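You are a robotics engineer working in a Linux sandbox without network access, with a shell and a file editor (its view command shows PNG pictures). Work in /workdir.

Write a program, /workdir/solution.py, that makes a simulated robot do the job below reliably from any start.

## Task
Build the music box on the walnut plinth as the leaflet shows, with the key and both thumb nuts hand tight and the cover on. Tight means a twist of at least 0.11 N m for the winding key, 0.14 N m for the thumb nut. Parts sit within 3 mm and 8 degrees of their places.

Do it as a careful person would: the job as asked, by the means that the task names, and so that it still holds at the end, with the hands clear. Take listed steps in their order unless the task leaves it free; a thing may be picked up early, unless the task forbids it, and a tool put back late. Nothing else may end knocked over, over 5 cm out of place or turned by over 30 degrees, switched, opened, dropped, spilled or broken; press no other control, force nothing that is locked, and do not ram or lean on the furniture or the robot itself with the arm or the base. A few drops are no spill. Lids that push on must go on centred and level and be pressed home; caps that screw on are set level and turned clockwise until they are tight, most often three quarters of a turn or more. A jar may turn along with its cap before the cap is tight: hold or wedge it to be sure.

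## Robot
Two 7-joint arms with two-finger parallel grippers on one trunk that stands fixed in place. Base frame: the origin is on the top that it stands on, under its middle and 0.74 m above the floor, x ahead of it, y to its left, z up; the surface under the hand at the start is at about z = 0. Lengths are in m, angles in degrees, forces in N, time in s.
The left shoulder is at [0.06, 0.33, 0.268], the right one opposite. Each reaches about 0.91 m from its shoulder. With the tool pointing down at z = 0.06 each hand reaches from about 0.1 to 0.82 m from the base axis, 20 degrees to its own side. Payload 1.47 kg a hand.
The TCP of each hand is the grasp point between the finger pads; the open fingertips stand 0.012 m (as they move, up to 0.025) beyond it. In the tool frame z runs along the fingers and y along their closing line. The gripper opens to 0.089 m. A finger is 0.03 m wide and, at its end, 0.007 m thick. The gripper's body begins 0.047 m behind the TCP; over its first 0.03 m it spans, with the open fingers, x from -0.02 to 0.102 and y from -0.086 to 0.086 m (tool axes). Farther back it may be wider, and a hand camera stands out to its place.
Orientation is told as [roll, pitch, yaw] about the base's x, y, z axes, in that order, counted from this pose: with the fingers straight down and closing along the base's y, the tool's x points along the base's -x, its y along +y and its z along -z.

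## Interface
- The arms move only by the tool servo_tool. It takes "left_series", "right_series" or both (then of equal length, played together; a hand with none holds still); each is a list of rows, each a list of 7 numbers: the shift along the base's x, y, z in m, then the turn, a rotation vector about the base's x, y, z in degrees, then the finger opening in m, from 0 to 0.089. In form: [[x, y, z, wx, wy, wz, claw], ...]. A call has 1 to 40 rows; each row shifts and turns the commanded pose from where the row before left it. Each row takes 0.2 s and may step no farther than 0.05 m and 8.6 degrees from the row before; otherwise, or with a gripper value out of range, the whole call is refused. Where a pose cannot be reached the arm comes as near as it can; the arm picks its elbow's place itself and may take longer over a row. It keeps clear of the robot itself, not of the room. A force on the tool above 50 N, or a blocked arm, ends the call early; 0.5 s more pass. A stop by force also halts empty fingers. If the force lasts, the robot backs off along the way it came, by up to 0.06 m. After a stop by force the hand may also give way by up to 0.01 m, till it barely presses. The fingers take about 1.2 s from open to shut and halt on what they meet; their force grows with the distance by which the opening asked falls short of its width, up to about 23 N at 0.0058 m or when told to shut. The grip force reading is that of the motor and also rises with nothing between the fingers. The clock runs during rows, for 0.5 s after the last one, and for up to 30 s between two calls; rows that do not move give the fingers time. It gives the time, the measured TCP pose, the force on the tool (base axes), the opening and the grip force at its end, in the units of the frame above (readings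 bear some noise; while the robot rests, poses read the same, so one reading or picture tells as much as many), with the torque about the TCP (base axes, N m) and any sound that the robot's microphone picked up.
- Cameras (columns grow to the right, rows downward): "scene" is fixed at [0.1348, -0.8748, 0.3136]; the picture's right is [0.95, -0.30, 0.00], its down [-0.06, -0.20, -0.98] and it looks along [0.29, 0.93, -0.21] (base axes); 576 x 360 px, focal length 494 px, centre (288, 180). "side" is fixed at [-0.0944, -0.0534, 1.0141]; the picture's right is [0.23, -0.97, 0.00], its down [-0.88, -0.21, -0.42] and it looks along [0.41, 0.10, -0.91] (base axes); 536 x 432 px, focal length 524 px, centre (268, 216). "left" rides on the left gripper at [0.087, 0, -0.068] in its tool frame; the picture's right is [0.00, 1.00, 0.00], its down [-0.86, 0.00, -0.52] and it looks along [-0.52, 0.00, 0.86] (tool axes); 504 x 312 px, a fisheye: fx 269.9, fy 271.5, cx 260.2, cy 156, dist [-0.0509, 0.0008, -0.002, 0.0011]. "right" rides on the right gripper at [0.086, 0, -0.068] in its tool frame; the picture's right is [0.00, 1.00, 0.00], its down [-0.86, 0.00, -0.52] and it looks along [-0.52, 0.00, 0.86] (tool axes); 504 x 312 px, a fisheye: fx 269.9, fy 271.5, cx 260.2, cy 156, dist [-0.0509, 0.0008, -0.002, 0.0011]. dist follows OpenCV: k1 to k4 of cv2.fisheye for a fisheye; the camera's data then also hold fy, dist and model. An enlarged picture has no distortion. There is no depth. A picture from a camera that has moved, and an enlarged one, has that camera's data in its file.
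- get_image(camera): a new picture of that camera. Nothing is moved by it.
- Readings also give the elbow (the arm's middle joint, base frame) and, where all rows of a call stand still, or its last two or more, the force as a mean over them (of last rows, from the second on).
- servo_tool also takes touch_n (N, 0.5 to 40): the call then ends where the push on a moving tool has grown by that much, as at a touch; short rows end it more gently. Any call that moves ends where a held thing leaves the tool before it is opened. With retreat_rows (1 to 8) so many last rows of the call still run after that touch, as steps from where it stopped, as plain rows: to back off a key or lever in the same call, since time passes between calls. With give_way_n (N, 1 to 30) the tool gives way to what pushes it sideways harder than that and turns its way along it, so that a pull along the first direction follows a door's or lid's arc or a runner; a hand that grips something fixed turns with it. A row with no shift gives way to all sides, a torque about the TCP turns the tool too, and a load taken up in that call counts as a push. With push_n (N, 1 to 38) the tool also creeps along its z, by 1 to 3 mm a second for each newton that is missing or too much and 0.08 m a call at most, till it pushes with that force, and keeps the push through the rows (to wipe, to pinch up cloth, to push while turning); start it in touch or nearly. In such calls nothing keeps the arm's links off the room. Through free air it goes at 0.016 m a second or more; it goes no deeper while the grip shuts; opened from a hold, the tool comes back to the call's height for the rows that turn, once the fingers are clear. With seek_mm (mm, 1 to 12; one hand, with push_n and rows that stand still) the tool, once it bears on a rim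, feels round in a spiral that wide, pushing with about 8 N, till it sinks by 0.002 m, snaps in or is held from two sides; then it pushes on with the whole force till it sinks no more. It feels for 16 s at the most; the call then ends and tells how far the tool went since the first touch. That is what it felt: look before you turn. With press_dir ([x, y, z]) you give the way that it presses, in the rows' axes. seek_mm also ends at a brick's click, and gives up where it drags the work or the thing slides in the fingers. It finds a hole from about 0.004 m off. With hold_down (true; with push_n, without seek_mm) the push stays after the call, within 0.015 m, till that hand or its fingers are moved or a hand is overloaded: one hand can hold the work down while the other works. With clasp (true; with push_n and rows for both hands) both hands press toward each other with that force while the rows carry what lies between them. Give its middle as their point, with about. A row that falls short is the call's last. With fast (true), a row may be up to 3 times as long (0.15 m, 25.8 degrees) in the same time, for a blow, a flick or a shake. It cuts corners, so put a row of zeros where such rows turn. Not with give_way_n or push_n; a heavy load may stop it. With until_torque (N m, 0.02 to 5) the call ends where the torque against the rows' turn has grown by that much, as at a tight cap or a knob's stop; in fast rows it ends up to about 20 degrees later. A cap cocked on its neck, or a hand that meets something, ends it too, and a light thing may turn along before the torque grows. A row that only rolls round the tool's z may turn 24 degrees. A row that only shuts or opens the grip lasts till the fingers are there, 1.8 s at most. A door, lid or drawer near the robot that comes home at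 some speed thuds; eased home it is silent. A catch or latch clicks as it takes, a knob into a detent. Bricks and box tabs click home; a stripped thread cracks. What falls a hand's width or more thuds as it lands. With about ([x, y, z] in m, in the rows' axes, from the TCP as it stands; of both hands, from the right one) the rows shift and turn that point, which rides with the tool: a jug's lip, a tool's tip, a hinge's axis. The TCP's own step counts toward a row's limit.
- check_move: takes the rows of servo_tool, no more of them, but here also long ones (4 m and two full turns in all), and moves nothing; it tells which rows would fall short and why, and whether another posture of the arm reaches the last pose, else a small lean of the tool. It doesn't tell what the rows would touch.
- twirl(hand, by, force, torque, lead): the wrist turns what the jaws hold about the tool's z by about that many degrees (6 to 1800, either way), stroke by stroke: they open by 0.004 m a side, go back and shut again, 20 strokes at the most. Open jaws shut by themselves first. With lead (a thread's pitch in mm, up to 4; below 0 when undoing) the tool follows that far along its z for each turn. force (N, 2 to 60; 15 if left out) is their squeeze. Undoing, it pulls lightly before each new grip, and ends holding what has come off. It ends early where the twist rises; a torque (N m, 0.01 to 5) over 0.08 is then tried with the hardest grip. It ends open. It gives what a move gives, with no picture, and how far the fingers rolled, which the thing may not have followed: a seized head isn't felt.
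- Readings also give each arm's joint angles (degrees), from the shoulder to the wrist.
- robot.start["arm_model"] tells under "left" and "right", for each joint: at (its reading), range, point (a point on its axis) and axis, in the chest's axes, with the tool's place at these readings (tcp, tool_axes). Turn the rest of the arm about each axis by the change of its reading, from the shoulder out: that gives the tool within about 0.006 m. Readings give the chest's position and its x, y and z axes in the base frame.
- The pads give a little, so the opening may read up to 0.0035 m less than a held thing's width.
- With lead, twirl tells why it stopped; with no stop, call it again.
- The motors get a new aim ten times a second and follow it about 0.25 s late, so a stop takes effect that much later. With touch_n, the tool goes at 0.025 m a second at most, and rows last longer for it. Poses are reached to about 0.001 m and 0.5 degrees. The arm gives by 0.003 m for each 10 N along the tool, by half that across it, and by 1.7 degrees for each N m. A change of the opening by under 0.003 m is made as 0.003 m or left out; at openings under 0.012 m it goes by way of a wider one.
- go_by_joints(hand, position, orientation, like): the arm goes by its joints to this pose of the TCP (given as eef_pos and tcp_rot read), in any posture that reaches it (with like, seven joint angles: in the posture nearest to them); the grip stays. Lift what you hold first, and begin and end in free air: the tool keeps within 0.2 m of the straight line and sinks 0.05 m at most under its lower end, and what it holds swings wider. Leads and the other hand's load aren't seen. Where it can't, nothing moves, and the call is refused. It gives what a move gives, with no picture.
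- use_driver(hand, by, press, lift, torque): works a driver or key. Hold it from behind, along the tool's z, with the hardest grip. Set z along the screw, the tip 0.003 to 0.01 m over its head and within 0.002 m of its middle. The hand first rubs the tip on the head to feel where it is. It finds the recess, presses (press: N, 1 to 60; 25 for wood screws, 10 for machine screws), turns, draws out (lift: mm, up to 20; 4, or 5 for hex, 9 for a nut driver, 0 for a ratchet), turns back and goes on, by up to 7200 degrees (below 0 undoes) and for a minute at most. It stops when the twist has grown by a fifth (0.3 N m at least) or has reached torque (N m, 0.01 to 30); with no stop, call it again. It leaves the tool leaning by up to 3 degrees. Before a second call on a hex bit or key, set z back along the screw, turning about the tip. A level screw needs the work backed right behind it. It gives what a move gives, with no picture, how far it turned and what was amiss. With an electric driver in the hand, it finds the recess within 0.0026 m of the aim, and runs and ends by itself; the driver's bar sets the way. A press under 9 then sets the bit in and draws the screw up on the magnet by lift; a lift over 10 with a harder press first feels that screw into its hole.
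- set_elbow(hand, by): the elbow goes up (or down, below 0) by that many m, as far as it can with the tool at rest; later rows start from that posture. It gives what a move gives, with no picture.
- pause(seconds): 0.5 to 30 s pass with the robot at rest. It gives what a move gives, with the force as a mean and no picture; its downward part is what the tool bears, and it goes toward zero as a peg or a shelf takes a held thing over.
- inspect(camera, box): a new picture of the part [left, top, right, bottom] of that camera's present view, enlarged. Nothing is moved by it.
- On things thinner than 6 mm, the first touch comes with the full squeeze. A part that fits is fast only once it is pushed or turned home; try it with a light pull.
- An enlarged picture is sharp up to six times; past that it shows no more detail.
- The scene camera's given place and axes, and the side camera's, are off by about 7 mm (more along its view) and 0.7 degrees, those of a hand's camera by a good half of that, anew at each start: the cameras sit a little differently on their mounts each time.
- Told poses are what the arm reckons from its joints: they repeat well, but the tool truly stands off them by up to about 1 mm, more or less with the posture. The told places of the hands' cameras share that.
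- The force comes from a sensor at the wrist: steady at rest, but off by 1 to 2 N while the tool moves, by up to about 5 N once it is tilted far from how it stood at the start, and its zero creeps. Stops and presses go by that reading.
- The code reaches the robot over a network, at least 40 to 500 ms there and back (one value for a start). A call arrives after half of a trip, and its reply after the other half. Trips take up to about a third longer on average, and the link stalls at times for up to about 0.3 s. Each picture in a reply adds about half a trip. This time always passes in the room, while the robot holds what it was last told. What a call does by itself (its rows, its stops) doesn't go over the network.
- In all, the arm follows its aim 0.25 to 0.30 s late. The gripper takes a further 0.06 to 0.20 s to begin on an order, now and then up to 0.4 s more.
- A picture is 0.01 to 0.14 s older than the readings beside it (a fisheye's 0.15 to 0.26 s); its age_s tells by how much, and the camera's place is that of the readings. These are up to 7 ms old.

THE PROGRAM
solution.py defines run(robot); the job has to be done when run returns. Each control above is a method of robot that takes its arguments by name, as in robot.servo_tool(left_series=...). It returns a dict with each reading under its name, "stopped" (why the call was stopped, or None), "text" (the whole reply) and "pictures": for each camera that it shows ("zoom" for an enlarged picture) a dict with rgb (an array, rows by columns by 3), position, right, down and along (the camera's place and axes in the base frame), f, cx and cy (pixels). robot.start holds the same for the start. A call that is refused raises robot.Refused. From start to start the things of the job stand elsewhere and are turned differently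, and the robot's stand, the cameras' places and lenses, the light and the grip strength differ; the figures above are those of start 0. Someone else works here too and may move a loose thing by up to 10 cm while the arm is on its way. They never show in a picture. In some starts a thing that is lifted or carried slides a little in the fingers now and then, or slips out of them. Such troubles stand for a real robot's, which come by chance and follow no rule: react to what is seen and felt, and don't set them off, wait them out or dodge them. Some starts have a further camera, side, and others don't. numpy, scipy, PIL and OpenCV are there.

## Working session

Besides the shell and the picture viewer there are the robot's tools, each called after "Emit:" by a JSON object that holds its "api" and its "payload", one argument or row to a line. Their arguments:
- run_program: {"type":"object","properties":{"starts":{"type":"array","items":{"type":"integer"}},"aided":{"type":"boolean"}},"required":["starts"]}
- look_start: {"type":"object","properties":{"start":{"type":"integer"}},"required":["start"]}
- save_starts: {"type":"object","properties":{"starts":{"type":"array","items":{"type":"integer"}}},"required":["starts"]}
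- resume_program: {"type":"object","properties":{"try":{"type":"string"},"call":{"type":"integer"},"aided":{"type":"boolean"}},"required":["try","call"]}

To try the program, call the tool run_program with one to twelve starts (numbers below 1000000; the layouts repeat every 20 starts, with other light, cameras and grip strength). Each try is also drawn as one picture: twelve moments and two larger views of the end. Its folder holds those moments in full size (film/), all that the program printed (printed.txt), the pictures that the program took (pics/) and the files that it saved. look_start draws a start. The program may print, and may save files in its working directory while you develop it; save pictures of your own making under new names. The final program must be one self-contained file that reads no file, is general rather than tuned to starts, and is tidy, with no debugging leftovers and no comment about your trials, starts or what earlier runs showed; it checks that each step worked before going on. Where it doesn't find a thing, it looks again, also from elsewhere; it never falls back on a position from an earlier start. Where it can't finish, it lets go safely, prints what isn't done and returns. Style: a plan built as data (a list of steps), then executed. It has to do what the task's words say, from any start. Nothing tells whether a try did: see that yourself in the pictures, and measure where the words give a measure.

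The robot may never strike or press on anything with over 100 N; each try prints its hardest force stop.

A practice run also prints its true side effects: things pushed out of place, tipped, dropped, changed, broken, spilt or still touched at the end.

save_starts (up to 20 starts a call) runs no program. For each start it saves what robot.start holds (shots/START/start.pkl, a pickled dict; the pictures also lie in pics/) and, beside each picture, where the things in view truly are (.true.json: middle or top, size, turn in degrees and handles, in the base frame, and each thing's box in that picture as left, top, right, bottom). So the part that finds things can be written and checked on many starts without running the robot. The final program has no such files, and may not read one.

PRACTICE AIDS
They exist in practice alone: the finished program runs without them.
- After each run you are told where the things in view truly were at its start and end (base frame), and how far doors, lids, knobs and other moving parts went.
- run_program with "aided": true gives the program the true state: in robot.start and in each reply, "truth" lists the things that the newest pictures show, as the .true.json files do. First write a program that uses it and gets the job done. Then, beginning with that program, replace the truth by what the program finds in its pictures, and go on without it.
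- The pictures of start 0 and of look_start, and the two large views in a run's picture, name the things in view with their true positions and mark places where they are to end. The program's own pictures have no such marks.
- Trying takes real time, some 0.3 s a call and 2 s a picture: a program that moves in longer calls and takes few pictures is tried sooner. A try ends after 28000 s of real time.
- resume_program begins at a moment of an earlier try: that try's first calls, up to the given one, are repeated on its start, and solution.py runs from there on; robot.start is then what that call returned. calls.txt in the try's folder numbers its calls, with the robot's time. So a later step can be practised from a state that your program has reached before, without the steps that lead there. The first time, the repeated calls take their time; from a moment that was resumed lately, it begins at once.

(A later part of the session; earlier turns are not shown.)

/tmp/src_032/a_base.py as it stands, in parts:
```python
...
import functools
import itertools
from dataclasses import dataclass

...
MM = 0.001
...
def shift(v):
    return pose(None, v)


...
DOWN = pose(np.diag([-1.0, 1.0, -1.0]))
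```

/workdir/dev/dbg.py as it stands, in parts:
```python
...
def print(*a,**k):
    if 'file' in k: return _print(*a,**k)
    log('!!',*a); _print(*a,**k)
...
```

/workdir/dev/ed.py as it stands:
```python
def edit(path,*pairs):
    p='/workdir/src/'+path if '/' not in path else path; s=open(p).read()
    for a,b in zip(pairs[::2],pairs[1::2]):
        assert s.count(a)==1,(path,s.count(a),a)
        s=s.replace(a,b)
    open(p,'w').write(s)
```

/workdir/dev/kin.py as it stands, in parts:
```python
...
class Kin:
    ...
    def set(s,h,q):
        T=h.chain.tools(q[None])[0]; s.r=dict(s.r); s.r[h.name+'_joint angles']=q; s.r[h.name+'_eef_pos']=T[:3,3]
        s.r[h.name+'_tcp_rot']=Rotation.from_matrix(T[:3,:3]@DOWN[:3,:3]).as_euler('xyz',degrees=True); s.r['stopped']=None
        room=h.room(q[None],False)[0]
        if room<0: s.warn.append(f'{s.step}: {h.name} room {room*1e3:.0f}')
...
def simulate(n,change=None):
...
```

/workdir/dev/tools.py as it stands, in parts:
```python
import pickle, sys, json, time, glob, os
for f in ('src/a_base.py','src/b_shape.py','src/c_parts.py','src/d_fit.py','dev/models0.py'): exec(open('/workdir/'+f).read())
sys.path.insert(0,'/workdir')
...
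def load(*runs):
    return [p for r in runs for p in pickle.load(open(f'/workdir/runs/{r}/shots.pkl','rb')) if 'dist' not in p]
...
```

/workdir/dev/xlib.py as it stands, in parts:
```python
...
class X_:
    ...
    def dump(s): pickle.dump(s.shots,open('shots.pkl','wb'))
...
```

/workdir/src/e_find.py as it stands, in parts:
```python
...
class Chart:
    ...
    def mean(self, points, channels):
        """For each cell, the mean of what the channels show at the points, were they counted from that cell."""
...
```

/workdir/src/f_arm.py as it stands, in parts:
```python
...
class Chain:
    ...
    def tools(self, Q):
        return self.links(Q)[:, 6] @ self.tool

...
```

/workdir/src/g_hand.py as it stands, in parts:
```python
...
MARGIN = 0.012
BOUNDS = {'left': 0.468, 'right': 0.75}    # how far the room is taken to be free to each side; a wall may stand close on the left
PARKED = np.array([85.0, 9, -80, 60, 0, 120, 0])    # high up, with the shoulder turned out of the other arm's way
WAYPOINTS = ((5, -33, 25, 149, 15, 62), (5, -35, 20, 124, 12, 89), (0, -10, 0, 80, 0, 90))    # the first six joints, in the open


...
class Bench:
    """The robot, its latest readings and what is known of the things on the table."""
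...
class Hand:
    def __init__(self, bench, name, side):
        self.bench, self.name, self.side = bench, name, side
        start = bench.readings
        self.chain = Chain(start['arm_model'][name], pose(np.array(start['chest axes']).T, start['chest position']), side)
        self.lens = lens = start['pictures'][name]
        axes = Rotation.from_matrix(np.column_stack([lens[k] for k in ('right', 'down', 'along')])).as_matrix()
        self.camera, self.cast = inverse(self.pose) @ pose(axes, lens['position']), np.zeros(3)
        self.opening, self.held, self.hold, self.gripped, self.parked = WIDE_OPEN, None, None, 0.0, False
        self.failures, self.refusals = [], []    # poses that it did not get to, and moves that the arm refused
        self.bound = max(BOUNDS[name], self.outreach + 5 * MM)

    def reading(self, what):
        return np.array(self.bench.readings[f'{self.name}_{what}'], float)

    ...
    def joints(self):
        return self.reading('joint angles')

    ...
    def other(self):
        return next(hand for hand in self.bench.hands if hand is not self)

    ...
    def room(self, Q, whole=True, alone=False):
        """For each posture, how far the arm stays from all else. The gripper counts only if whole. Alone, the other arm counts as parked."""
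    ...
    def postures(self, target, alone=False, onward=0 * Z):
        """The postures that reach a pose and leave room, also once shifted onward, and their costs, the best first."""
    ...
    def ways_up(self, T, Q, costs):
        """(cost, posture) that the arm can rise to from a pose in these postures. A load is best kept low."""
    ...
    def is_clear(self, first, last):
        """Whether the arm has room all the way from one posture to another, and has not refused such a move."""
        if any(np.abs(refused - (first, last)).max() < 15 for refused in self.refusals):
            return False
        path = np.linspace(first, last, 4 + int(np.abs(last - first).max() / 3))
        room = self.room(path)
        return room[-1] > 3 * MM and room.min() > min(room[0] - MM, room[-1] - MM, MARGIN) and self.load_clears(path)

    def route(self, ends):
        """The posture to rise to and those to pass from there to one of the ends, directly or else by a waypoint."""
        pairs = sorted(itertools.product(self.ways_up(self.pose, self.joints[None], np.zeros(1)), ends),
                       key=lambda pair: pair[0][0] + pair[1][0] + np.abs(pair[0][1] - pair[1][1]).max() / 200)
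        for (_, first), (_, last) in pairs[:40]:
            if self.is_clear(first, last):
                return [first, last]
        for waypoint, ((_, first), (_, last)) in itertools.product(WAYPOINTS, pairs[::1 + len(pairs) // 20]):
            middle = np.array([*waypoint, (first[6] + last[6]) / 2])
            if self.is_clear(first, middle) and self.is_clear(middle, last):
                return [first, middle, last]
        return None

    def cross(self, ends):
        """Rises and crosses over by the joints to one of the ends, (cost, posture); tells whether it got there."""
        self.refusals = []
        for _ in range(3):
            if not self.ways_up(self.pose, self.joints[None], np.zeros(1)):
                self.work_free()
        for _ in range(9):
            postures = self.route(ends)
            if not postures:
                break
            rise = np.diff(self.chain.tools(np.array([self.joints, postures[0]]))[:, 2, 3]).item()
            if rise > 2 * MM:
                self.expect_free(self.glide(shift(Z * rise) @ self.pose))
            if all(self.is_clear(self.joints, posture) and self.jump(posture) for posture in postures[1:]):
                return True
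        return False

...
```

```bash
cd /workdir && cat > dev/x22.py <<'EOF'
# collect failed routes from the kinematic stand-in
__name__='x'; exec(open('/workdir/dev/kin.py').read())
import traceback
_route=Hand.route
def route(self,ends):
    r=_route(self,ends)
    if not r:
        b=self.bench; k=len(glob.glob('/tmp/route_*.pkl')); names=[f.name for f in traceback.extract_stack()][4:-1]
        pickle.dump(dict(n=N,side=self.side,ends=ends,r=b.robot.r,things={n:(t.pose,t.known,t.mounted) for n,t in b.things.items()},hands=[(h.held and h.held.name,h.hold,h.bound) for h in b.hands],names=names,refusals=self.refusals),open(f'/tmp/route_{N}_{k:03d}.pkl','wb'))
        sys.stdout.write(f"{k} {b.robot.step} {self.name} {names[-4:]} ends {len(ends)} ups {len(self.ways_up(self.pose,self.joints[None],np.zeros(1)))} held {self.held and self.held.name} q {self.joints.round()} other {self.other.joints.round()} best {min(ends,key=lambda e:e[0])[1].round() if ends else ''}\n"); sys.stdout.flush()
    return r
Hand.route=route
ATTEMPTS=3
for N in map(int,sys.argv[1:]): simulate(N)
EOF
rm -f /tmp/route_*; sleep 240; cat /tmp/kinA.txt /tmp/kinB.txt | tail -n +13 | grep -vE "^(12|13|16|0) "; pkill -f dev/kin.py; export OMP_NUM_THREADS=1; (timeout 330 python3 dev/x22.py 3 > /tmp/a.txt 2>&1 &) ; timeout 330 python3 dev/x22.py 6 10 11 > /tmp/b.txt 2>&1; sed -E 's/ +/ /g; s/\.([] ])/\1/g' /tmp/a.txt /tmp/b.txt | cut -c1-250
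```

```text
     mounting the cylinder: left glide falls short [-66.  -5. 146.  21.  10. 101.  -3.]
10 201s bedp:l0l0(0s) barr:l23l23(21s) key:r1l0*(13s) key:r1l0*(13s) key:r0l0*(10s) key:r0l0*(10s) key:r0l0*(10s) key:r0l0*(10s) key:l0r0*(10s) r[52,-6,0,151,0] cyli:r15r0(0s) gove:r0r0(7s) comb:r0r0(1s) nut:r8r8(9s) r[51,-16,0,160,0] nut:r15r15(10s) r[43,-24,0,166,0] cove:r0r0(0s) cove:r0r0(0s)
     While mounting the winding key: the right arm finds no free way.
     While mounting the winding key: the left arm finds no free way.
     While mounting the winding key: the left arm finds no free way.
     While mounting the winding key: the left arm finds no free way.
     While mounting the winding key: the left arm finds no free way.
     While mounting the winding key: the left arm finds no free way.
     While mounting the cover: the right arm finds no free way.
     checking the cylinder: left glide falls short [-102.  -35.  180.   25.   -0.    4.  165.]
     checking the cylinder: left glide falls short [-102.  -35.  180.   25.   -0.    4.  166.]
     checking the cylinder: left glide falls short [-103.  -35.  181.   25.   -0.    4.  165.]
     checking the cylinder: left glide falls short [-103.  -35.  182.   25.   -0.    4.  164.]
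     checking the cylinder: left glide falls short [-104.  -35.  183.   25.   -0.    4.  163.]
     checking the cylinder: left glide falls short [-104.  -35.  183.   25.   -0.    4.  164.]
     checking the cylinder: left glide falls short [-104.  -35.  184.   25.    0.    4.  163.]
     checking the cylinder: left glide falls short [-105.  -35.  185.   25.    0.    4.  162.]
     checking the cylinder: left glide falls short [-105.  -35.  185.   25.    0.    4.  163.]
     checking the governor: left glide falls short [-102.  -35.  180.   25.   -0.    4.  165.]
     checking the governor: left glide falls short [-103.  -35.  181.   25.   -0.    4.  164.]
     checking the governor: left glide falls short [-103.  -35.  181.   25.   -0.    4.  165.]
     checking the governor: left glide falls short [-103.  -35.  182.   25.   -0.    4.  164.]
     checking the governor: left glide falls short [-104.  -35.  183.   25.   -0.    4.  163.]
     checking the governor: left glide falls short [-104.  -35.  183.   25.   -0.    4.  164.]
     checking the governor: left glide falls short [-104.  -35.  184.   25.    0.    4.  162.]
     checking the governor: left glide falls short [-105.  -35.  185.   25.    0.    4.  162.]
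     mounting the comb: left glide falls short [-102.  -22.  178.   22.    0.    6. -177.]
     mounting the comb: left glide falls short [-102.  -22.  179.   22.   -0.    7. -178.]
     mounting the comb: left glide falls short [-102.  -24.  178.   22.   -0.    4. -177.]
     mounting the comb: left glide falls short [-102.  -26.  178.   22.   -0.    3. -177.]
     mounting the comb: left glide falls short [-102.  -27.  178.   22.   -0.    2. -177.]
     mounting the comb: left glide falls short [-102.  -29.  178.   22.   -0.    1. -177.]
     mounting the comb: left glide falls short [-102.  -29.  178.   22.   -0.    2. -177.]
     mounting the comb: left glide falls short [-102.  -30.  178.   22.   -0.    1. -178.]
     mounting the comb: left glide falls short [-102.  -30.  180.   25.   -0.    3. -180.]
     mounting the comb: left glide falls short [-102.  -31.  179.   22.   -0.    2. -178.]
     mounting the comb: left glide falls short [-102.  -32.  179.   22.   -0.    2. -178.]
     mounting the comb: left glide falls short [-102.  -32.  179.   22.   -0.    2. -179.]
     mounting the comb: left glide falls short [-102.  -33.  179.   22.   -0.    2. -179.]
     mounting the comb: left glide falls short [-102.  -33.  179.   22.   -0.    3. -179.]
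     mounting the comb: left glide falls short [-102.  -34.  180.   17.   -2.    8. -178.]
     mounting the comb: left glide falls short [-103.  -21.  181.   22.   -0.    7. -178.]
     mounting the comb: left glide falls short [-103.  -24.  179.   22.   -0.    4. -178.]
     mounting the comb: left glide falls short [-103.  -26.  180.   22.   -0.    3. -178.]
     mounting the comb: left glide falls short [-103.  -27.  180.   22.   -0.    2. -178.]
     mounting the comb: left glide falls short [-103.  -28.  180.   22.   -0.    2. -178.]
     mounting the comb: left glide falls short [-103.  -29.  180.   22.   -0.    1. -178.]
     mounting the comb: left glide falls short [-103.  -30.  180.   22.   -0.    1. -179.]
     mounting the comb: left glide falls short [-103.  -30.  181.   25.   -0.    3.  179.]
     mounting the comb: left glide falls short [-103.  -31.  180.   22.   -0.    1. -179.]
     mounting the comb: left glide falls short [-103.  -31.  180.   22.   -0.    2. -179.]
     mounting the comb: left glide falls short [-103.  -31.  181.   25.   -0.    3.  179.]
     mounting the comb: left glide falls short [-103.  -32.  180.   22.   -0.    2. -179.]
     mounting the comb: left glide falls short [-103.  -32.  182.   22.   -0.    2.  179.]
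     mounting the comb: left glide falls short [-103.  -32.  182.   22.   -0.    2.  180.]
     mounting the comb: left glide falls short [-103.  -33.  180.   22.   -0.    2. -180.]
     mounting the comb: left glide falls short [-103.  -33.  182.   22.   -0.    2.  179.]
     mounting the comb: left glide falls short [-104.  -23.  181.   22.   -0.    5. -179.]
     mounting the comb: left glide falls short [-104.  -25.  181.   22.   -0.    3. -179.]
     mounting the comb: left glide falls short [-104.  -27.  181.   22.   -0.    2. -179.]
     mounting the comb: left glide falls short [-104.  -28.  182.   22.   -0.    2. -179.]
     mounting the comb: left glide falls short [-104.  -29.  182.   22.   -0.    1. -180.]
     mounting the comb: left glide falls short [-104.  -30.  182.   22.   -0.    1. -180.]
     mounting the comb: left glide falls short [-104.  -30.  183.   25.    0.    4.  178.]
     mounting the comb: left glide falls short [-104.  -30.  183.   25.   -0.    3.  178.]
     mounting the comb: left glide falls short [-104.  -31.  182.   22.   -0.    1. -180.]
     mounting the comb: left glide falls short [-104.  -31.  182.   22.   -0.    2.  180.]
     mounting the comb: left glide falls short [-104.  -32.  184.   22.   -0.    2.  178.]
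     mounting the comb: left glide falls short [-104.  -33.  184.   22.   -0.    2.  178.]
     mounting the comb: left glide falls short [-105.  -20.  183.   22.   -0.    8. -179.]
     mounting the comb: left glide falls short [-105.  -23.  183.   22.   -0.    5. -180.]
     mounting the comb: left glide falls short [-105.  -25.  184.   22.   -0.    3.  180.]
     mounting the comb: left glide falls short [-105.  -27.  184.   22.   -0.    2.  180.]
     mounting the comb: left glide falls short [-105.  -28.  184.   22.   -0.    2.  179.]
     mounting the comb: left glide falls short [-105.  -29.  184.   22.   -0.    1.  179.]
     mounting the comb: left glide falls short [-105.  -30.  184.   22.   -0.    1.  179.]
     mounting the comb: left glide falls short [-105.  -30.  185.   25.    0.    3.  177.]
     mounting the comb: left glide falls short [-105.  -31.  184.   22.   -0.    1.  179.]
     mounting the cover: left glide falls short [-102.  -33.  180.   24.   -0.    6.  160.]
     mounting the cover: left glide falls short [-102.  -34.  179.   24.   -0.    4.  160.]
     mounting the cover: left glide falls short [-102.  -34.  179.   24.   -0.    5.  160.]
     mounting the cover: left glide falls short [-102.  -35.  179.   24.   -0.    4.  159.]
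     mounting the cover: left glide falls short [-102.  -35.  180.   25.   -0.    4.  160.]
     mounting the cover: left glide falls short [-102.  -35.  180.   25.   -0.    4.  161.]
     mounting the cover: left glide falls short [-102.  -35.  180.   25.   -0.    4.  162.]
     mounting the cover: left glide falls short [-102.  -35.  180.   25.   -0.    4.  163.]
     mounting the cover: left glide falls short [-102.  -35.  180.   25.   -0.    4.  164.]
     mounting the cover: left glide falls short [-102.  -35.  180.   25.   -0.    4.  165.]
     mounting the cover: left glide falls short [-103.  -33.  181.   24.   -0.    6.  159.]
     mounting the cover: left glide falls short [-103.  -33.  181.   24.   -0.    7.  159.]
     mounting the cover: left glide falls short [-103.  -34.  181.   24.   -0.    4.  159.]
     mounting the cover: left glide falls short [-103.  -34.  181.   24.   -0.    5.  159.]
     mounting the cover: left glide falls short [-103.  -35.  181.   24.   -0.    4.  158.]
     mounting the cover: left glide falls short [-103.  -35.  181.   24.   -0.    4.  159.]
     mounting the cover: left glide falls short [-103.  -35.  181.   25.   -0.    4.  159.]
     mounting the cover: left glide falls short [-103.  -35.  181.   25.   -0.    4.  160.]
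     mounting the cover: left glide falls short [-103.  -35.  181.   25.   -0.    4.  161.]
     mounting the cover: left glide falls short [-103.  -35.  181.   25.   -0.    4.  162.]
     mounting the cover: left glide falls short [-103.  -35.  181.   25.   -0.    4.  163.]
     mounting the cover: left glide falls short [-103.  -35.  181.   25.   -0.    4.  164.]
     mounting the cover: left glide falls short [-103.  -35.  182.   25.   -0.    4.  159.]
     mounting the cover: left glide falls short [-103.  -35.  182.   25.   -0.    4.  160.]
     mounting the cover: left glide falls short [-103.  -35.  182.   25.   -0.    4.  161.]
     mounting the cover: left glide falls short [-103.  -35.  182.   25.   -0.    4.  162.]
     mounting the cover: left glide falls short [-103.  -35.  182.   25.   -0.    4.  163.]
     mounting the cover: left glide falls short [-104.  -33.  182.   24.   -0.    6.  158.]
     mounting the cover: left glide falls short [-104.  -34.  182.   24.   -0.    4.  158.]
     mounting the cover: left glide falls short [-104.  -34.  182.   24.   -0.    5.  158.]
     mounting the cover: left glide falls short [-104.  -34.  184.   24.   -0.    4.  157.]
     mounting the cover: left glide falls short [-104.  -34.  184.   24.   -0.    5.  157.]
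     mounting the cover: left glide falls short [-104.  -35.  182.   24.   -0.    4.  157.]
     mounting the cover: left glide falls short [-104.  -35.  182.   24.   -0.    4.  158.]
     mounting the cover: left glide falls short [-104.  -35.  182.   25.   -0.    4.  158.]
     mounting the cover: left glide falls short [-104.  -35.  182.   25.   -0.    4.  159.]
     mounting the cover: left glide falls short [-104.  -35.  182.   25.   -0.    4.  160.]
     mounting the cover: left glide falls short [-104.  -35.  183.   25.   -0.    4.  158.]
     mounting the cover: left glide falls short [-104.  -35.  183.   25.   -0.    4.  159.]
     mounting the cover: left glide falls short [-104.  -35.  183.   25.   -0.    4.  160.]
     mounting the cover: left glide falls short [-104.  -35.  183.   25.   -0.    4.  161.]
     mounting the cover: left glide falls short [-104.  -35.  183.   25.   -0.    4.  162.]
     mounting the cover: left glide falls short [-104.  -35.  184.   25.    0.    4.  157.]
     mounting the cover: left glide falls short [-104.  -35.  184.   25.    0.    4.  158.]
     mounting the cover: left glide falls short [-104.  -35.  184.   25.    0.    4.  159.]
     mounting the cover: left glide falls short [-104.  -35.  184.   25.    0.    4.  160.]
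     mounting the cover: left glide falls short [-104.  -35.  184.   25.    0.    4.  161.]
     mounting the cover: left glide falls short [-104.  -35.  184.   25.    0.    4.  162.]
     mounting the cover: left glide falls short [-105.  -33.  184.   24.   -0.    6.  157.]
     mounting the cover: left glide falls short [-105.  -35.  184.   24.   -0.    4.  156.]
     mounting the cover: left glide falls short [-105.  -35.  184.   24.   -0.    4.  157.]
     mounting the cover: left glide falls short [-105.  -35.  184.   25.    0.    4.  157.]
     mounting the cover: left glide falls short [-105.  -35.  184.   25.    0.    4.  158.]
     mounting the cover: left glide falls short [-105.  -35.  184.   25.    0.    4.  159.]
     mounting the cover: left glide falls short [-105.  -35.  184.   25.    0.    4.  160.]
     mounting the cover: left glide falls short [-105.  -35.  185.   25.    0.    4.  157.]
     mounting the cover: left glide falls short [-105.  -35.  185.   25.    0.    4.  158.]
     mounting the cover: left glide falls short [-105.  -35.  185.   25.    0.    4.  159.]
     mounting the cover: left glide falls short [-105.  -35.  185.   25.    0.    4.  160.]
     mounting the cover: left glide falls short [-105.  -35.  185.   25.    0.    4.  161.]
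     mounting the cylinder: left glide falls short [-71. -17. 161.  20.   3.  78. 178.]
     mounting the cylinder: left glide falls short [-72. -14. 159.  20.   5.  84. 177.]
     mounting the cylinder: left glide falls short [-73. -11. 157.  20.   7.  91. 177.]
     mounting the cylinder: left glide falls short [-74. -15. 163.  20.   4.  81. 177.]
     mounting the cylinder: left glide falls short [-74. -18. 164.  20.   3.  75. 177.]
     mounting the cylinder: left glide falls short [-75.  -8. 155.  20.  10.  97. 177.]
     mounting the cylinder: left glide falls short [-75. -12. 161.  20.   6.  88. 177.]
     mounting the cylinder: left glide falls short [-78. -10. 160.  20.   8.  94. 176.]
     mounting the cylinder: left glide falls short [-81.  -7. 157.  20.  13. 100. 175.]
     mounting the first thumb nut: left glide falls short [-102.  -31.  179.   25.   -0.    2. -180.]
     mounting the first thumb nut: left glide falls short [-102.  -31.  179.   25.   -0.    3. -180.]
     mounting the first thumb nut: left glide falls short [-102.  -32.  179.   25.   -0.    2.  180.]
     mounting the first thumb nut: left glide falls short [-102.  -32.  179.   25.   -0.    2. -180.]
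     mounting the first thumb nut: left glide falls short [-102.  -33.  179.   25.   -0.    2.  179.]
     mounting the first thumb nut: left glide falls short [-102.  -33.  180.   25.   -0.    2.  178.]
     mounting the first thumb nut: left glide falls short [-102.  -33.  180.   25.   -0.    2.  179.]
     mounting the first thumb nut: left glide falls short [-102.  -33.  180.   25.   -0.    3.  178.]
     mounting the first thumb nut: left glide falls short [-102.  -34.  180.   25.   -0.    3.  176.]
     mounting the first thumb nut: left glide falls short [-102.  -34.  180.   25.   -0.    3.  177.]
     mounting the first thumb nut: left glide falls short [-103.  -31.  181.   25.   -0.    2.  179.]
     mounting the first thumb nut: left glide falls short [-103.  -32.  180.   25.   -0.    2.  179.]
     mounting the first thumb nut: left glide falls short [-103.  -32.  182.   25.   -0.    2.  178.]
     mounting the first thumb nut: left glide falls short [-103.  -33.  181.   25.   -0.    2.  177.]
     mounting the first thumb nut: left glide falls short [-103.  -33.  181.   25.   -0.    2.  178.]
< truncated lines 163-419 >
...r [ 50 -17 -0 148 -0 49 80] best [ 85 9 -80 60 0 120 0]
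35 tightening the winding key left ['grip', 'park', 'cross'] ends 1 ups 1 held None q [-12 -55 14 135 65 97 -84] other [ 54 -17 -0 147 -0 49 -66] best [ 85 9 -80 60 0 120 0]
36 tightening the winding key left ['grip', 'park', 'cross'] ends 1 ups 1 held None q [-12 -57 13 133 64 100 -81] other [ 54 -17 -0 147 -0 49 -66] best [ 85 9 -80 60 0 120 0]
37 tightening the winding key left ['grip', 'park', 'cross'] ends 1 ups 1 held None q [-11 -59 14 130 66 100 -76] other [ 54 -17 -0 147 -0 49 -66] best [ 85 9 -80 60 0 120 0]
38 tightening the winding key left ['study', 'views_of', 'park', 'cross'] ends 1 ups 1 held None q [-11 -57 16 126 68 99 -73] other [ 52 -15 -0 150 -0 45 -41] best [ 85 9 -80 60 0 120 0]
39 tightening the winding key left ['study', 'views_of', 'park', 'cross'] ends 1 ups 1 held None q [-13 -51 20 119 69 97 -72] other [ 52 -15 -0 150 -0 45 -41] best [ 85 9 -80 60 0 120 0]
40 tightening the winding key left ['study', 'views_of', 'park', 'cross'] ends 1 ups 1 held None q [-12 -52 21 116 70 97 -67] other [ 52 -15 -0 150 -0 45 -41] best [ 85 9 -80 60 0 120 0]
41 mounting the cylinder left ['overlook', 'views_of', 'park', 'cross'] ends 1 ups 1 held None q [-12 -52 23 112 71 97 -62] other [ 50 -17 -0 148 -0 49 80] best [ 85 9 -80 60 0 120 0]
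42 mounting the cylinder left ['overlook', 'views_of', 'park', 'cross'] ends 1 ups 1 held None q [-12 -52 22 108 71 99 -59] other [ 50 -17 -0 148 -0 49 80] best [ 85 9 -80 60 0 120 0]
43 mounting the cylinder left ['overlook', 'views_of', 'park', 'cross'] ends 1 ups 1 held None q [-12 -51 24 103 72 99 -54] other [ 50 -17 -0 148 -0 49 80] best [ 85 9 -80 60 0 120 0]
44 mounting the cylinder left ['study', 'views_of', 'park', 'cross'] ends 1 ups 1 held None q [-13 -50 26 98 73 98 -50] other [-44 -46 34 142 19 91 157] best [ 85 9 -80 60 0 120 0]
45 mounting the cylinder left ['study', 'views_of', 'park', 'cross'] ends 1 ups 1 held None q [-12 -49 25 93 73 100 -46] other [-44 -46 34 142 19 91 157] best [ 85 9 -80 60 0 120 0]
46 mounting the cylinder left ['study', 'views_of', 'park', 'cross'] ends 1 ups 1 held None q [-12 -48 25 88 73 101 -42] other [-44 -46 34 142 19 91 157] best [ 85 9 -80 60 0 120 0]
47 mounting the cylinder left ['pick', 'grip', 'park', 'cross'] ends 1 ups 1 held None q [-14 -46 28 81 74 101 -37] other [ -0 -23 -0 158 -0 45 30] best [ 85 9 -80 60 0 120 0]
48 mounting the cylinder left ['pick', 'grip', 'park', 'cross'] ends 1 ups 1 held None q [-16 -42 32 72 75 100 -31] other [ -0 -23 -0 158 -0 45 30] best [ 85 9 -80 60 0 120 0]
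49 mounting the cylinder left ['pick', 'grip', 'park', 'cross'] ends 1 ups 1 held None q [-21 -38 37 61 75 100 -25] other [ -0 -23 -0 158 -0 45 30] best [ 85 9 -80 60 0 120 0]
50 mounting the cylinder left ['deliver', 'park', 'cross'] ends 1 ups 1 held None q [-22 -33 38 55 73 103 -25] other [ 1 -14 -0 165 0 29 123] best [ 85 9 -80 60 0 120 0]
51 mounting the cylinder left ['deliver', 'park', 'cross'] ends 1 ups 1 held None q [-24 -28 39 46 73 105 -21] other [ 1 -14 -0 165 0 29 123] best [ 85 9 -80 60 0 120 0]
52 mounting the cylinder left ['deliver', 'park', 'cross'] ends 1 ups 1 held None q [-32 -20 47 32 71 109 -16] other [ 1 -14 -0 165 0 29 123] best [ 85 9 -80 60 0 120 0]
53 mounting the governor left ['views_of', 'view_by', 'travel', 'cross'] ends 2 ups 1 held None q [ 85 9 -80 60 0 120 0] other [ 85 9 -80 60 0 120 0] best [ -5 -86 24 161 30 92 -27]
54 mounting the governor left ['views_of', 'view_by', 'travel', 'cross'] ends 8 ups 1 held None q [ 85 9 -80 60 0 120 0] other [ 85 9 -80 60 0 120 0] best [-13 -59 28 154 24 83 -2]
55 mounting the governor left ['views_of', 'view_by', 'travel', 'cross'] ends 6 ups 1 held None q [ 85 9 -80 60 0 120 0] other [ 85 9 -80 60 0 120 0] best [ 0 -61 35 152 30 85 -44]
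56 mounting the governor left ['views_of', 'view_by', 'travel', 'cross'] ends 4 ups 1 held None q [ 85 9 -80 60 0 120 0] other [ 85 9 -80 60 0 120 0] best [ -3 -85 24 161 17 92 33]
57 mounting the governor left ['views_of', 'view_by', 'travel', 'cross'] ends 24 ups 1 held None q [ 85 9 -80 60 0 120 0] other [ 85 9 -80 60 0 120 0] best [-13 -51 23 169 26 75 20]
6 98s bedp:l0l0(0s) bedp:l0l0(0s) barr:l15l15(14s) key:l10r0*(13s) r[52,-8,0,153,0] cyli:r0r0(0s) gove:r0r0(11s) comb:r0r0(1s) nut:r15r15(3s) r[51,-18,0,162,0] nut:r15r15(9s) r[44,-27,0,168,0] cove:r0r0(0s)
 While mounting the bedplate: the left arm finds no free way.
 mounting the cylinder: left glide falls short [-66 -5 146 21 10 101 -3]
68 mounting the winding key left ['pick', 'grip', 'park', 'cross'] ends 1 ups 4 held None q [ -3 -30 53 155 32 49 83] other [ 85 9 -80 60 0 120 0] best [ 85 9 -80 60 0 120 0]
69 mounting the winding key left ['pick', 'grip', 'park', 'cross'] ends 1 ups 4 held None q [ 2 -37 49 155 33 56 84] other [ 85 9 -80 60 0 120 0] best [ 85 9 -80 60 0 120 0]
70 mounting the winding key left ['pick', 'grip', 'park', 'cross'] ends 1 ups 3 held None q [ 1 -37 50 151 32 59 87] other [ 85 9 -80 60 0 120 0] best [ 85 9 -80 60 0 120 0]
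71 mounting the winding key right ['pick', 'grip', 'travel', 'cross'] ends 0 ups 1 held None q [ 85 9 -80 60 0 120 0] other [ 3 -39 50 148 33 64 90] best 
76 mounting the winding key left ['pick', 'grip', 'park', 'cross'] ends 1 ups 4 held None q [ 6 -26 44 155 24 47 89] other [ 85 9 -80 60 0 120 0] best [ 85 9 -80 60 0 120 0]
77 mounting the winding key left ['hand_over', 'go', 'travel', 'cross'] ends 18 ups 1 held None q [ 85 9 -80 60 0 120 0] other [ 31 -2 0 146 87 43 -132] best [-37 -25 46 150 78 73 -38]
78 mounting the winding key left ['hand_over', 'go', 'travel', 'cross'] ends 18 ups 1 held None q [ 85 9 -80 60 0 120 0] other [ 31 -2 0 146 88 43 48] best [-24 -21 34 151 75 67 -36]
10 75s bedp:l0l0(1s) barr:l23l23(22s) key:r1l0*(14s) key:r1l0*(13s) key:r0l0*(10s)
 While mounting the winding key: the right arm finds no free way.
 While mounting the winding key: the left arm finds no free way.
 While mounting the winding key: the left arm finds no free way.
 FAILED mounting the winding key
79 measuring the plinth left ['study', 'views_of', 'park', 'cross'] ends 1 ups 2 held None q [ -4 -45 45 150 18 41 27] other [ 85 9 -80 60 0 120 0] best [ 85 9 -80 60 0 120 0]
80 measuring the plinth left ['study', 'views_of', 'park', 'cross'] ends 1 ups 2 held None q [ -2 -48 46 147 18 47 30] other [ 85 9 -80 60 0 120 0] best [ 85 9 -80 60 0 120 0]
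81 measuring the plinth left ['study', 'views_of', 'park', 'cross'] ends 1 ups 1 held None q [ -1 -49 47 143 18 52 33] other [ 85 9 -80 60 0 120 0] best [ 85 9 -80 60 0 120 0]
82 mounting the spring barrel left ['views_of', 'view_by', 'travel', 'cross'] ends 8 ups 1 held None q [ 85 9 -80 60 0 120 0] other [ 85 9 -80 60 0 120 0] best [ -4 -68 26 157 24 89 36]
83 mounting the spring barrel left ['views_of', 'view_by', 'travel', 'cross'] ends 6 ups 1 held None q [ 85 9 -80 60 0 120 0] other [ 85 9 -80 60 0 120 0] best [-17 -70 40 151 37 93 1]
84 mounting the spring barrel left ['views_of', 'view_by', 'travel', 'cross'] ends 6 ups 1 held None q [ 85 9 -80 60 0 120 0] other [ 85 9 -80 60 0 120 0] best [ -8 -62 43 147 37 88 -16]
85 mounting the spring barrel left ['views_of', 'view_by', 'travel', 'cross'] ends 2 ups 1 held None q [ 85 9 -80 60 0 120 0] other [ 85 9 -80 60 0 120 0] best [ 2 -83 30 155 43 108 -102]
86 mounting the spring barrel left ['views_of', 'view_by', 'travel', 'cross'] ends 17 ups 1 held None q [ 85 9 -80 60 0 120 0] other [ 85 9 -80 60 0 120 0] best [ -8 -46 56 155 39 77 -13]
87 mounting the spring barrel left ['views_of', 'view_by', 'travel', 'cross'] ends 11 ups 4 held None q [ 168 52 -130 161 42 80 4] other [ 85 9 -80 60 0 120 0] best [ 16 -42 48 159 27 76 157]
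88 mounting the winding key left ['hand_over', 'go', 'travel', 'cross'] ends 18 ups 1 held None q [ 85 9 -80 60 0 120 0] other [ 31 -2 0 145 88 43 -132] best [-25 -21 34 151 75 68 143]
90 mounting the winding key left ['hand_over', 'go', 'travel', 'cross'] ends 18 ups 1 held None q [ 85 9 -80 60 0 120 0] other [ 32 -2 -0 145 88 43 -132] best [-24 -21 34 151 75 68 -37]
91 mounting the winding key left ['fetch', 'hand_over', 'park', 'cross'] ends 1 ups 3 held None q [ -13 -40 32 164 82 71 -121] other [ 14 -18 21 161 94 46 -42] best [ 85 9 -80 60 0 120 0]
92 mounting the winding key left ['fetch', 'hand_over', 'park', 'cross'] ends 1 ups 2 held None q [ -12 -50 26 167 76 77 -116] other [ 14 -18 21 161 94 46 -42] best [ 85 9 -80 60 0 120 0]
93 mounting the winding key left ['fetch', 'hand_over', 'park', 'cross'] ends 1 ups 2 held None q [ -12 -59 19 169 69 84 -112] other [ 14 -18 21 161 94 46 -42] best [ 85 9 -80 60 0 120 0]
94 mounting the winding key left ['deliver', 'park', 'cross'] ends 1 ups 2 held None q [ -13 -60 17 167 67 86 -109] other [ 14 -18 21 161 94 46 -42] best [ 85 9 -80 60 0 120 0]
95 mounting the winding key left ['deliver', 'park', 'cross'] ends 1 ups 2 held None q [ -12 -67 14 167 65 90 -103] other [ 14 -18 21 161 94 46 -42] best [ 85 9 -80 60 0 120 0]
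96 mounting the winding key left ['deliver', 'park', 'cross'] ends 1 ups 1 held None q [-10 -67 17 164 68 90 -99] other [ 14 -18 21 161 94 46 -42] best [ 85 9 -80 60 0 120 0]
97 mounting the winding key left ['study', 'views_of', 'park', 'cross'] ends 1 ups 1 held None q [-11 -67 16 161 66 92 -97] other [ 53 -19 -0 153 -0 46 -97] best [ 85 9 -80 60 0 120 0]
98 mounting the winding key left ['study', 'views_of', 'park', 'cross'] ends 1 ups 1 held None q [-11 -66 14 158 65 93 -95] other [ 53 -19 -0 153 -0 46 -97] best [ 85 9 -80 60 0 120 0]
99 mounting the winding key left ['study', 'views_of', 'park', 'cross'] ends 1 ups 1 held None q [-11 -66 17 155 68 93 -92] other [ 53 -19 -0 153 -0 46 -97] best [ 85 9 -80 60 0 120 0]
100 tightening the winding key left ['study', 'views_of', 'park', 'cross'] ends 1 ups 1 held None q [-12 -60 17 149 67 92 -93] other [ 52 -22 -0 152 -0 50 112] best [ 85 9 -80 60 0 120 0]
101 tightening the winding key left ['study', 'views_of', 'park', 'cross'] ends 1 ups 1 held None q [-12 -59 16 146 66 94 -91] other [ 52 -22 -0 152 -0 50 112] best [ 85 9 -80 60 0 120 0]
102 tightening the winding key left ['study', 'views_of', 'park', 'cross'] ends 1 ups 1 held None q [-12 -58 15 143 65 95 -89] other [ 52 -22 -0 152 -0 50 112] best [ 85 9 -80 60 0 120 0]
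103 tightening the winding key left ['grip', 'park', 'cross'] ends 1 ups 1 held None q [-14 -52 15 137 65 95 -89] other [ 53 -19 -0 150 -0 50 -7] best [ 85 9 -80 60 0 120 0]
104 tightening the winding key left ['grip', 'park', 'cross'] ends 1 ups 1 held None q [-14 -51 15 134 64 96 -87] other [ 53 -19 -0 150 -0 50 -7] best [ 85 9 -80 60 0 120 0]
105 tightening the winding key left ['grip', 'park', 'cross'] ends 1 ups 1 held None q [-13 -54 13 132 64 99 -83] other [ 53 -19 -0 150 -0 50 -7] best [ 85 9 -80 60 0 120 0]
106 tightening the winding key left ['study', 'views_of', 'park', 'cross'] ends 1 ups 1 held None q [-14 -48 16 126 65 97 -82] other [ 53 -19 -0 153 -0 46 83] best [ 85 9 -80 60 0 120 0]
107 tightening the winding key left ['study', 'views_of', 'park', 'cross'] ends 1 ups 1 held None q [-14 -47 18 122 66 96 -78] other [ 53 -19 -0 153 -0 46 83] best [ 85 9 -80 60 0 120 0]
108 tightening the winding key left ['study', 'views_of', 'park', 'cross'] ends 1 ups 1 held None q [-14 -45 21 117 67 95 -75] other [ 53 -19 -0 153 -0 46 83] best [ 85 9 -80 60 0 120 0]
109 mounting the cylinder left ['overlook', 'views_of', 'park', 'cross'] ends 1 ups 1 held None q [-14 -46 22 114 69 95 -71] other [ 53 -19 -0 150 -0 49 -7] best [ 85 9 -80 60 0 120 0]
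110 mounting the cylinder left ['overlook', 'views_of', 'park', 'cross'] ends 1 ups 1 held None q [-13 -46 24 110 70 95 -66] other [ 53 -19 -0 150 -0 49 -7] best [ 85 9 -80 60 0 120 0]
111 mounting the cylinder left ['overlook', 'views_of', 'park', 'cross'] ends 1 ups 1 held None q [-13 -46 26 106 71 95 -61] other [ 53 -19 -0 150 -0 49 -7] best [ 85 9 -80 60 0 120 0]
112 mounting the cylinder left ['study', 'views_of', 'park', 'cross'] ends 1 ups 1 held None q [-13 -47 24 103 71 97 -58] other [ -8 -65 -0 160 -0 85 52] best [ 85 9 -80 60 0 120 0]
113 mounting the cylinder left ['study', 'views_of', 'park', 'cross'] ends 1 ups 1 held None q [-13 -46 27 98 71 97 -53] other [ -8 -65 -0 160 -0 85 52] best [ 85 9 -80 60 0 120 0]
114 mounting the cylinder left ['study', 'views_of', 'park', 'cross'] ends 1 ups 1 held None q [-13 -45 26 94 71 98 -50] other [ -8 -65 -0 160 -0 85 52] best [ 85 9 -80 60 0 120 0]
115 mounting the governor left ['views_of', 'view_by', 'travel', 'cross'] ends 8 ups 1 held None q [ 85 9 -80 60 0 120 0] other [ 85 9 -80 60 0 120 0] best [ -6 -63 27 154 36 85 -85]
116 mounting the governor left ['views_of', 'view_by', 'travel', 'cross'] ends 8 ups 1 held None q [ 85 9 -80 60 0 120 0] other [ 85 9 -80 60 0 120 0] best [-13 -67 33 155 30 77 -0]
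117 mounting the governor left ['views_of', 'view_by', 'travel', 'cross'] ends 8 ups 1 held None q [ 85 9 -80 60 0 120 0] other [ 85 9 -80 60 0 120 0] best [ -4 -62 27 155 16 75 39]
118 mounting the governor left ['views_of', 'view_by', 'travel', 'cross'] ends 8 ups 1 held None q [ 85 9 -80 60 0 120 0] other [ 85 9 -80 60 0 120 0] best [ -5 -62 27 153 12 88 98]
119 mounting the governor left ['views_of', 'view_by', 'travel', 'cross'] ends 12 ups 1 held None q [ 85 9 -80 60 0 120 0] other [ 85 9 -80 60 0 120 0] best [ -0 -52 39 167 34 62 -51]
120 mounting the governor left ['views_of', 'view_by', 'travel', 'cross'] ends 12 ups 1 held None q [ 85 9 -80 60 0 120 0] other [ 85 9 -80 60 0 120 0] best [ 3 -54 38 168 34 63 -79]
121 mounting the governor left ['views_of', 'view_by', 'travel', 'cross'] ends 12 ups 4 held None q [ 169 61 -137 169 40 69 57] other [ 85 9 -80 60 0 120 0] best [ -2 -59 44 170 41 66 -115]
122 mounting the governor left ['views_of', 'view_by', 'travel', 'cross'] ends 28 ups 4 held None q [ 169 61 -137 169 40 69 57] other [ 85 9 -80 60 0 120 0] best [ -16 -33 33 160 32 69 -157]
123 mounting the governor left ['views_of', 'view_by', 'travel', 'cross'] ends 10 ups 4 held None q [ 169 61 -137 169 40 69 57] other [ 85 9 -80 60 0 120 0] best [ -1 -61 44 171 41 67 -145]
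124 mounting the governor left ['views_of', 'view_by', 'travel', 'cross'] ends 24 ups 4 held None q [ 169 61 -137 169 40 69 57] other [ 85 9 -80 60 0 120 0] best [ -13 -44 26 168 39 68 -135]
125 mounting the governor left ['deliver', 'travel', 'cross'] ends 48 ups 6 held governor q [ 163 42 -110 165 39 54 116] other [ 85 9 -80 60 0 120 0] best [ 69 18 -1 123 14 25 -34]
11 119s bedp:l0l0(0s) barr:l15l15(18s) key:r0l0*(10s) key:r0l0*(9s) key:l0r0*(10s) r[53,-12,0,156,0] cyli:l0l0(11s) gove:l15l15(4s) gove:l0l0(2s) comb:r0r0(2s) nut:r0r0(1s) r[40,-23,15,165,9] nut:r15r15(10s) r[46,-33,0,172,0] cove:r0r0(0s)
 While mounting the winding key: the left arm finds no free way.
 While mounting the winding key: the left arm finds no free way.
 While mounting the governor: the left arm finds no free way.
```

```bash
cd /workdir && python3 - <<'EOF'
exec(open('/workdir/dev/ed.py').read())
s=open('src/g_hand.py').read()
old=s[s.index("    def route(self, ends):"):s.index("    def cross(self, ends):")]
edit('g_hand.py',old,'''    def route(self, ends):
        """The posture to rise to and those to pass from there to one of the ends: a best-first search among the waypoints."""
        ups = self.ways_up(self.pose, self.joints[None], np.zeros(1))
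        if not ups or not ends:
            return None
        vias = self.waypoints.copy()
        vias[:, 6] = (self.joints[6] + min(ends, key=lambda end: end[0])[1][6]) / 2
        vias = vias[self.room(vias) > MARGIN]
        vias = list(zip(5 * bool(self.held) * (self.chain.tools(vias)[:, 2, 3] - WAYPOINT_HEIGHTS[0]), vias))
        costs, Q = map(np.array, zip(*ends + vias + ups))
        legs = 0.5 + np.abs(Q[:, None] - Q).max(2) / 200 + costs
        ahead = legs[:, :len(ends)].min(1) * (np.arange(len(Q)) >= len(ends))
        queue, reached = sorted((costs[k] + ahead[k], [k]) for k in range(len(Q) - len(ups), len(Q))), set()
        while queue and len(reached) < 40:
            total, path = heapq.heappop(queue)
            here = path[-1]
            if here in reached or len(path) > 1 and not self.is_clear(*Q[path[-2:]]):
                continue
            if here < len(ends):
                return Q[path]
            reached.add(here)
            halfway = self.room((Q[here] + Q[:-len(ups)]) / 2)
            for k in np.flatnonzero(halfway > min(self.room(Q[[here]])[0], 3 * MM) - MM):
                heapq.heappush(queue, (total - ahead[here] + legs[here, k] + ahead[k], path + [k]))
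        return None

''','''            if not postures:
                break
''','''            if postures is None:
                break
''','''WAYPOINTS = ((5, -33, 25, 149, 15, 62), (5, -35, 20, 124, 12, 89), (0, -10, 0, 80, 0, 90))    # the first six joints, in the open
''','''WAYPOINT_SPOTS, WAYPOINT_HEIGHTS = ((0.22, 0.06), (0.3, 0.2), (0.4, 0.02)), (0.17, 0.3, 0.45)
''','''        self.bound = max(BOUNDS[name], self.outreach + 5 * MM)
''','''        self.bound = max(BOUNDS[name], self.outreach + 5 * MM)
        self.waypoints = np.vstack([self.chain.postures(shift((x, y * side, z)) @ DOWN)
                                    for x, y in WAYPOINT_SPOTS for z in WAYPOINT_HEIGHTS])
''')
edit('a_base.py','import itertools\n','import heapq\nimport itertools\n')
EOF
cat > dev/x23.py <<'EOF'
__name__='x'; exec(open('/workdir/dev/kin.py').read())
n_checks=[0]; _ic=Hand.is_clear
def ic(s,a,b): n_checks[0]+=1; return _ic(s,a,b)
Hand.is_clear=ic
B={}; res=[]
for f in sorted(glob.glob('/tmp/route_*.pkl'))[::int(sys.argv[1])]:
    S=pickle.load(open(f,'rb'))
    if not S['ends']: continue
    if S['n'] not in B: r=Kin(S['n']); B[S['n']]=r.bench=Bench(r)
    b=B[S['n']]; b.readings=S['r']
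    for n,v in S['things'].items(): t=b.things[n]; t.pose,t.known,t.mounted=v
    for h,(held,hold,bound) in zip(b.hands,S['hands']): h.held,h.hold,h.bound=held and b.things[held],hold,bound
    h=b.hands[S['side']<0]; t0=time.time(); n_checks[0]=0; R=h.route(S['ends'])
    res.append((f[11:-4],0 if R is None else len(R),n_checks[0],round(time.time()-t0,1)))
print(len(h.waypoints),'waypoints;',sum(r[1]>0 for r in res),'of',len(res),'solved; legs',np.bincount([r[1] for r in res]),'time mean %.1f max %.1f'%(np.mean([r[3] for r in res]),max(r[3] for r in res)),'checks',np.mean([r[2] for r in res]))
print([r for r in res if r[1]==0][:12])
EOF
OMP_NUM_THREADS=1 timeout 560 python3 dev/x23.py 2
```

```text
144 waypoints; 61 of 61 solved; legs [ 0  0  0 56  5] time mean 0.3 max 1.3 checks 14.885245901639344
[]
```

```bash
cd /workdir && ls && ls src dev && wc -l src/*.py && cat build.sh
```

```text
build.sh
dev
montage.py
pics
runs
shots
solution.py
src
src_old
start0
dev:
b1.py
b10.py
b2.py
b3.py
b4.py
b5.py
b6.py
b7.py
b8.py
b9.py
c1.py
c2.py
c3.py
c4.py
c5.py
c6.py
c7.py
c8.py
cal.pkl
cal2.pkl
collect.py
d1.py
d2.py
dbg.py
ds.py
e1.py
e2.py
e3.py
e4.py
e5.py
e6.py
e7.py
ed.py
kin.py
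m1.py
models0.py
mon.sh
offline.py
r1.py
r2.py
r3.py
r4.py
raw.sh
s1.py
s10.py
s11.py
s12.py
s2.py
s3.py
s4.py
s5.py
s6.py
s7.py
s8.py
s9.py
see.sh
sv.py
tools.py
truth.py
x1.py
x10.py
x11.py
x12.py
x13.py
x14.py
x15.py
x16.py
x17.py
x18.py
x19.py
x2.py
x20.py
x21.py
x22.py
x23.py
x3.py
x4.py
x5.py
x6.py
x7.py
x8.py
x9.py
xj.py
xlib.py

src:
a_base.py
b_shape.py
c_parts.py
d_fit.py
e_find.py
f_arm.py
g_hand.py
h_look.py
i_grasp.py
j_moves.py
k_plan.py
    79 src/a_base.py
   166 src/b_shape.py
   206 src/c_parts.py
   191 src/d_fit.py
   153 src/e_find.py
   100 src/f_arm.py
   365 src/g_hand.py
   223 src/h_look.py
   209 src/i_grasp.py
   166 src/j_moves.py
   256 src/k_plan.py
  2114 total
#!/bin/sh
cd /workdir; cat src/*.py "$@" > solution.py; python3 -c "import ast;ast.parse(open('solution.py').read())"
```

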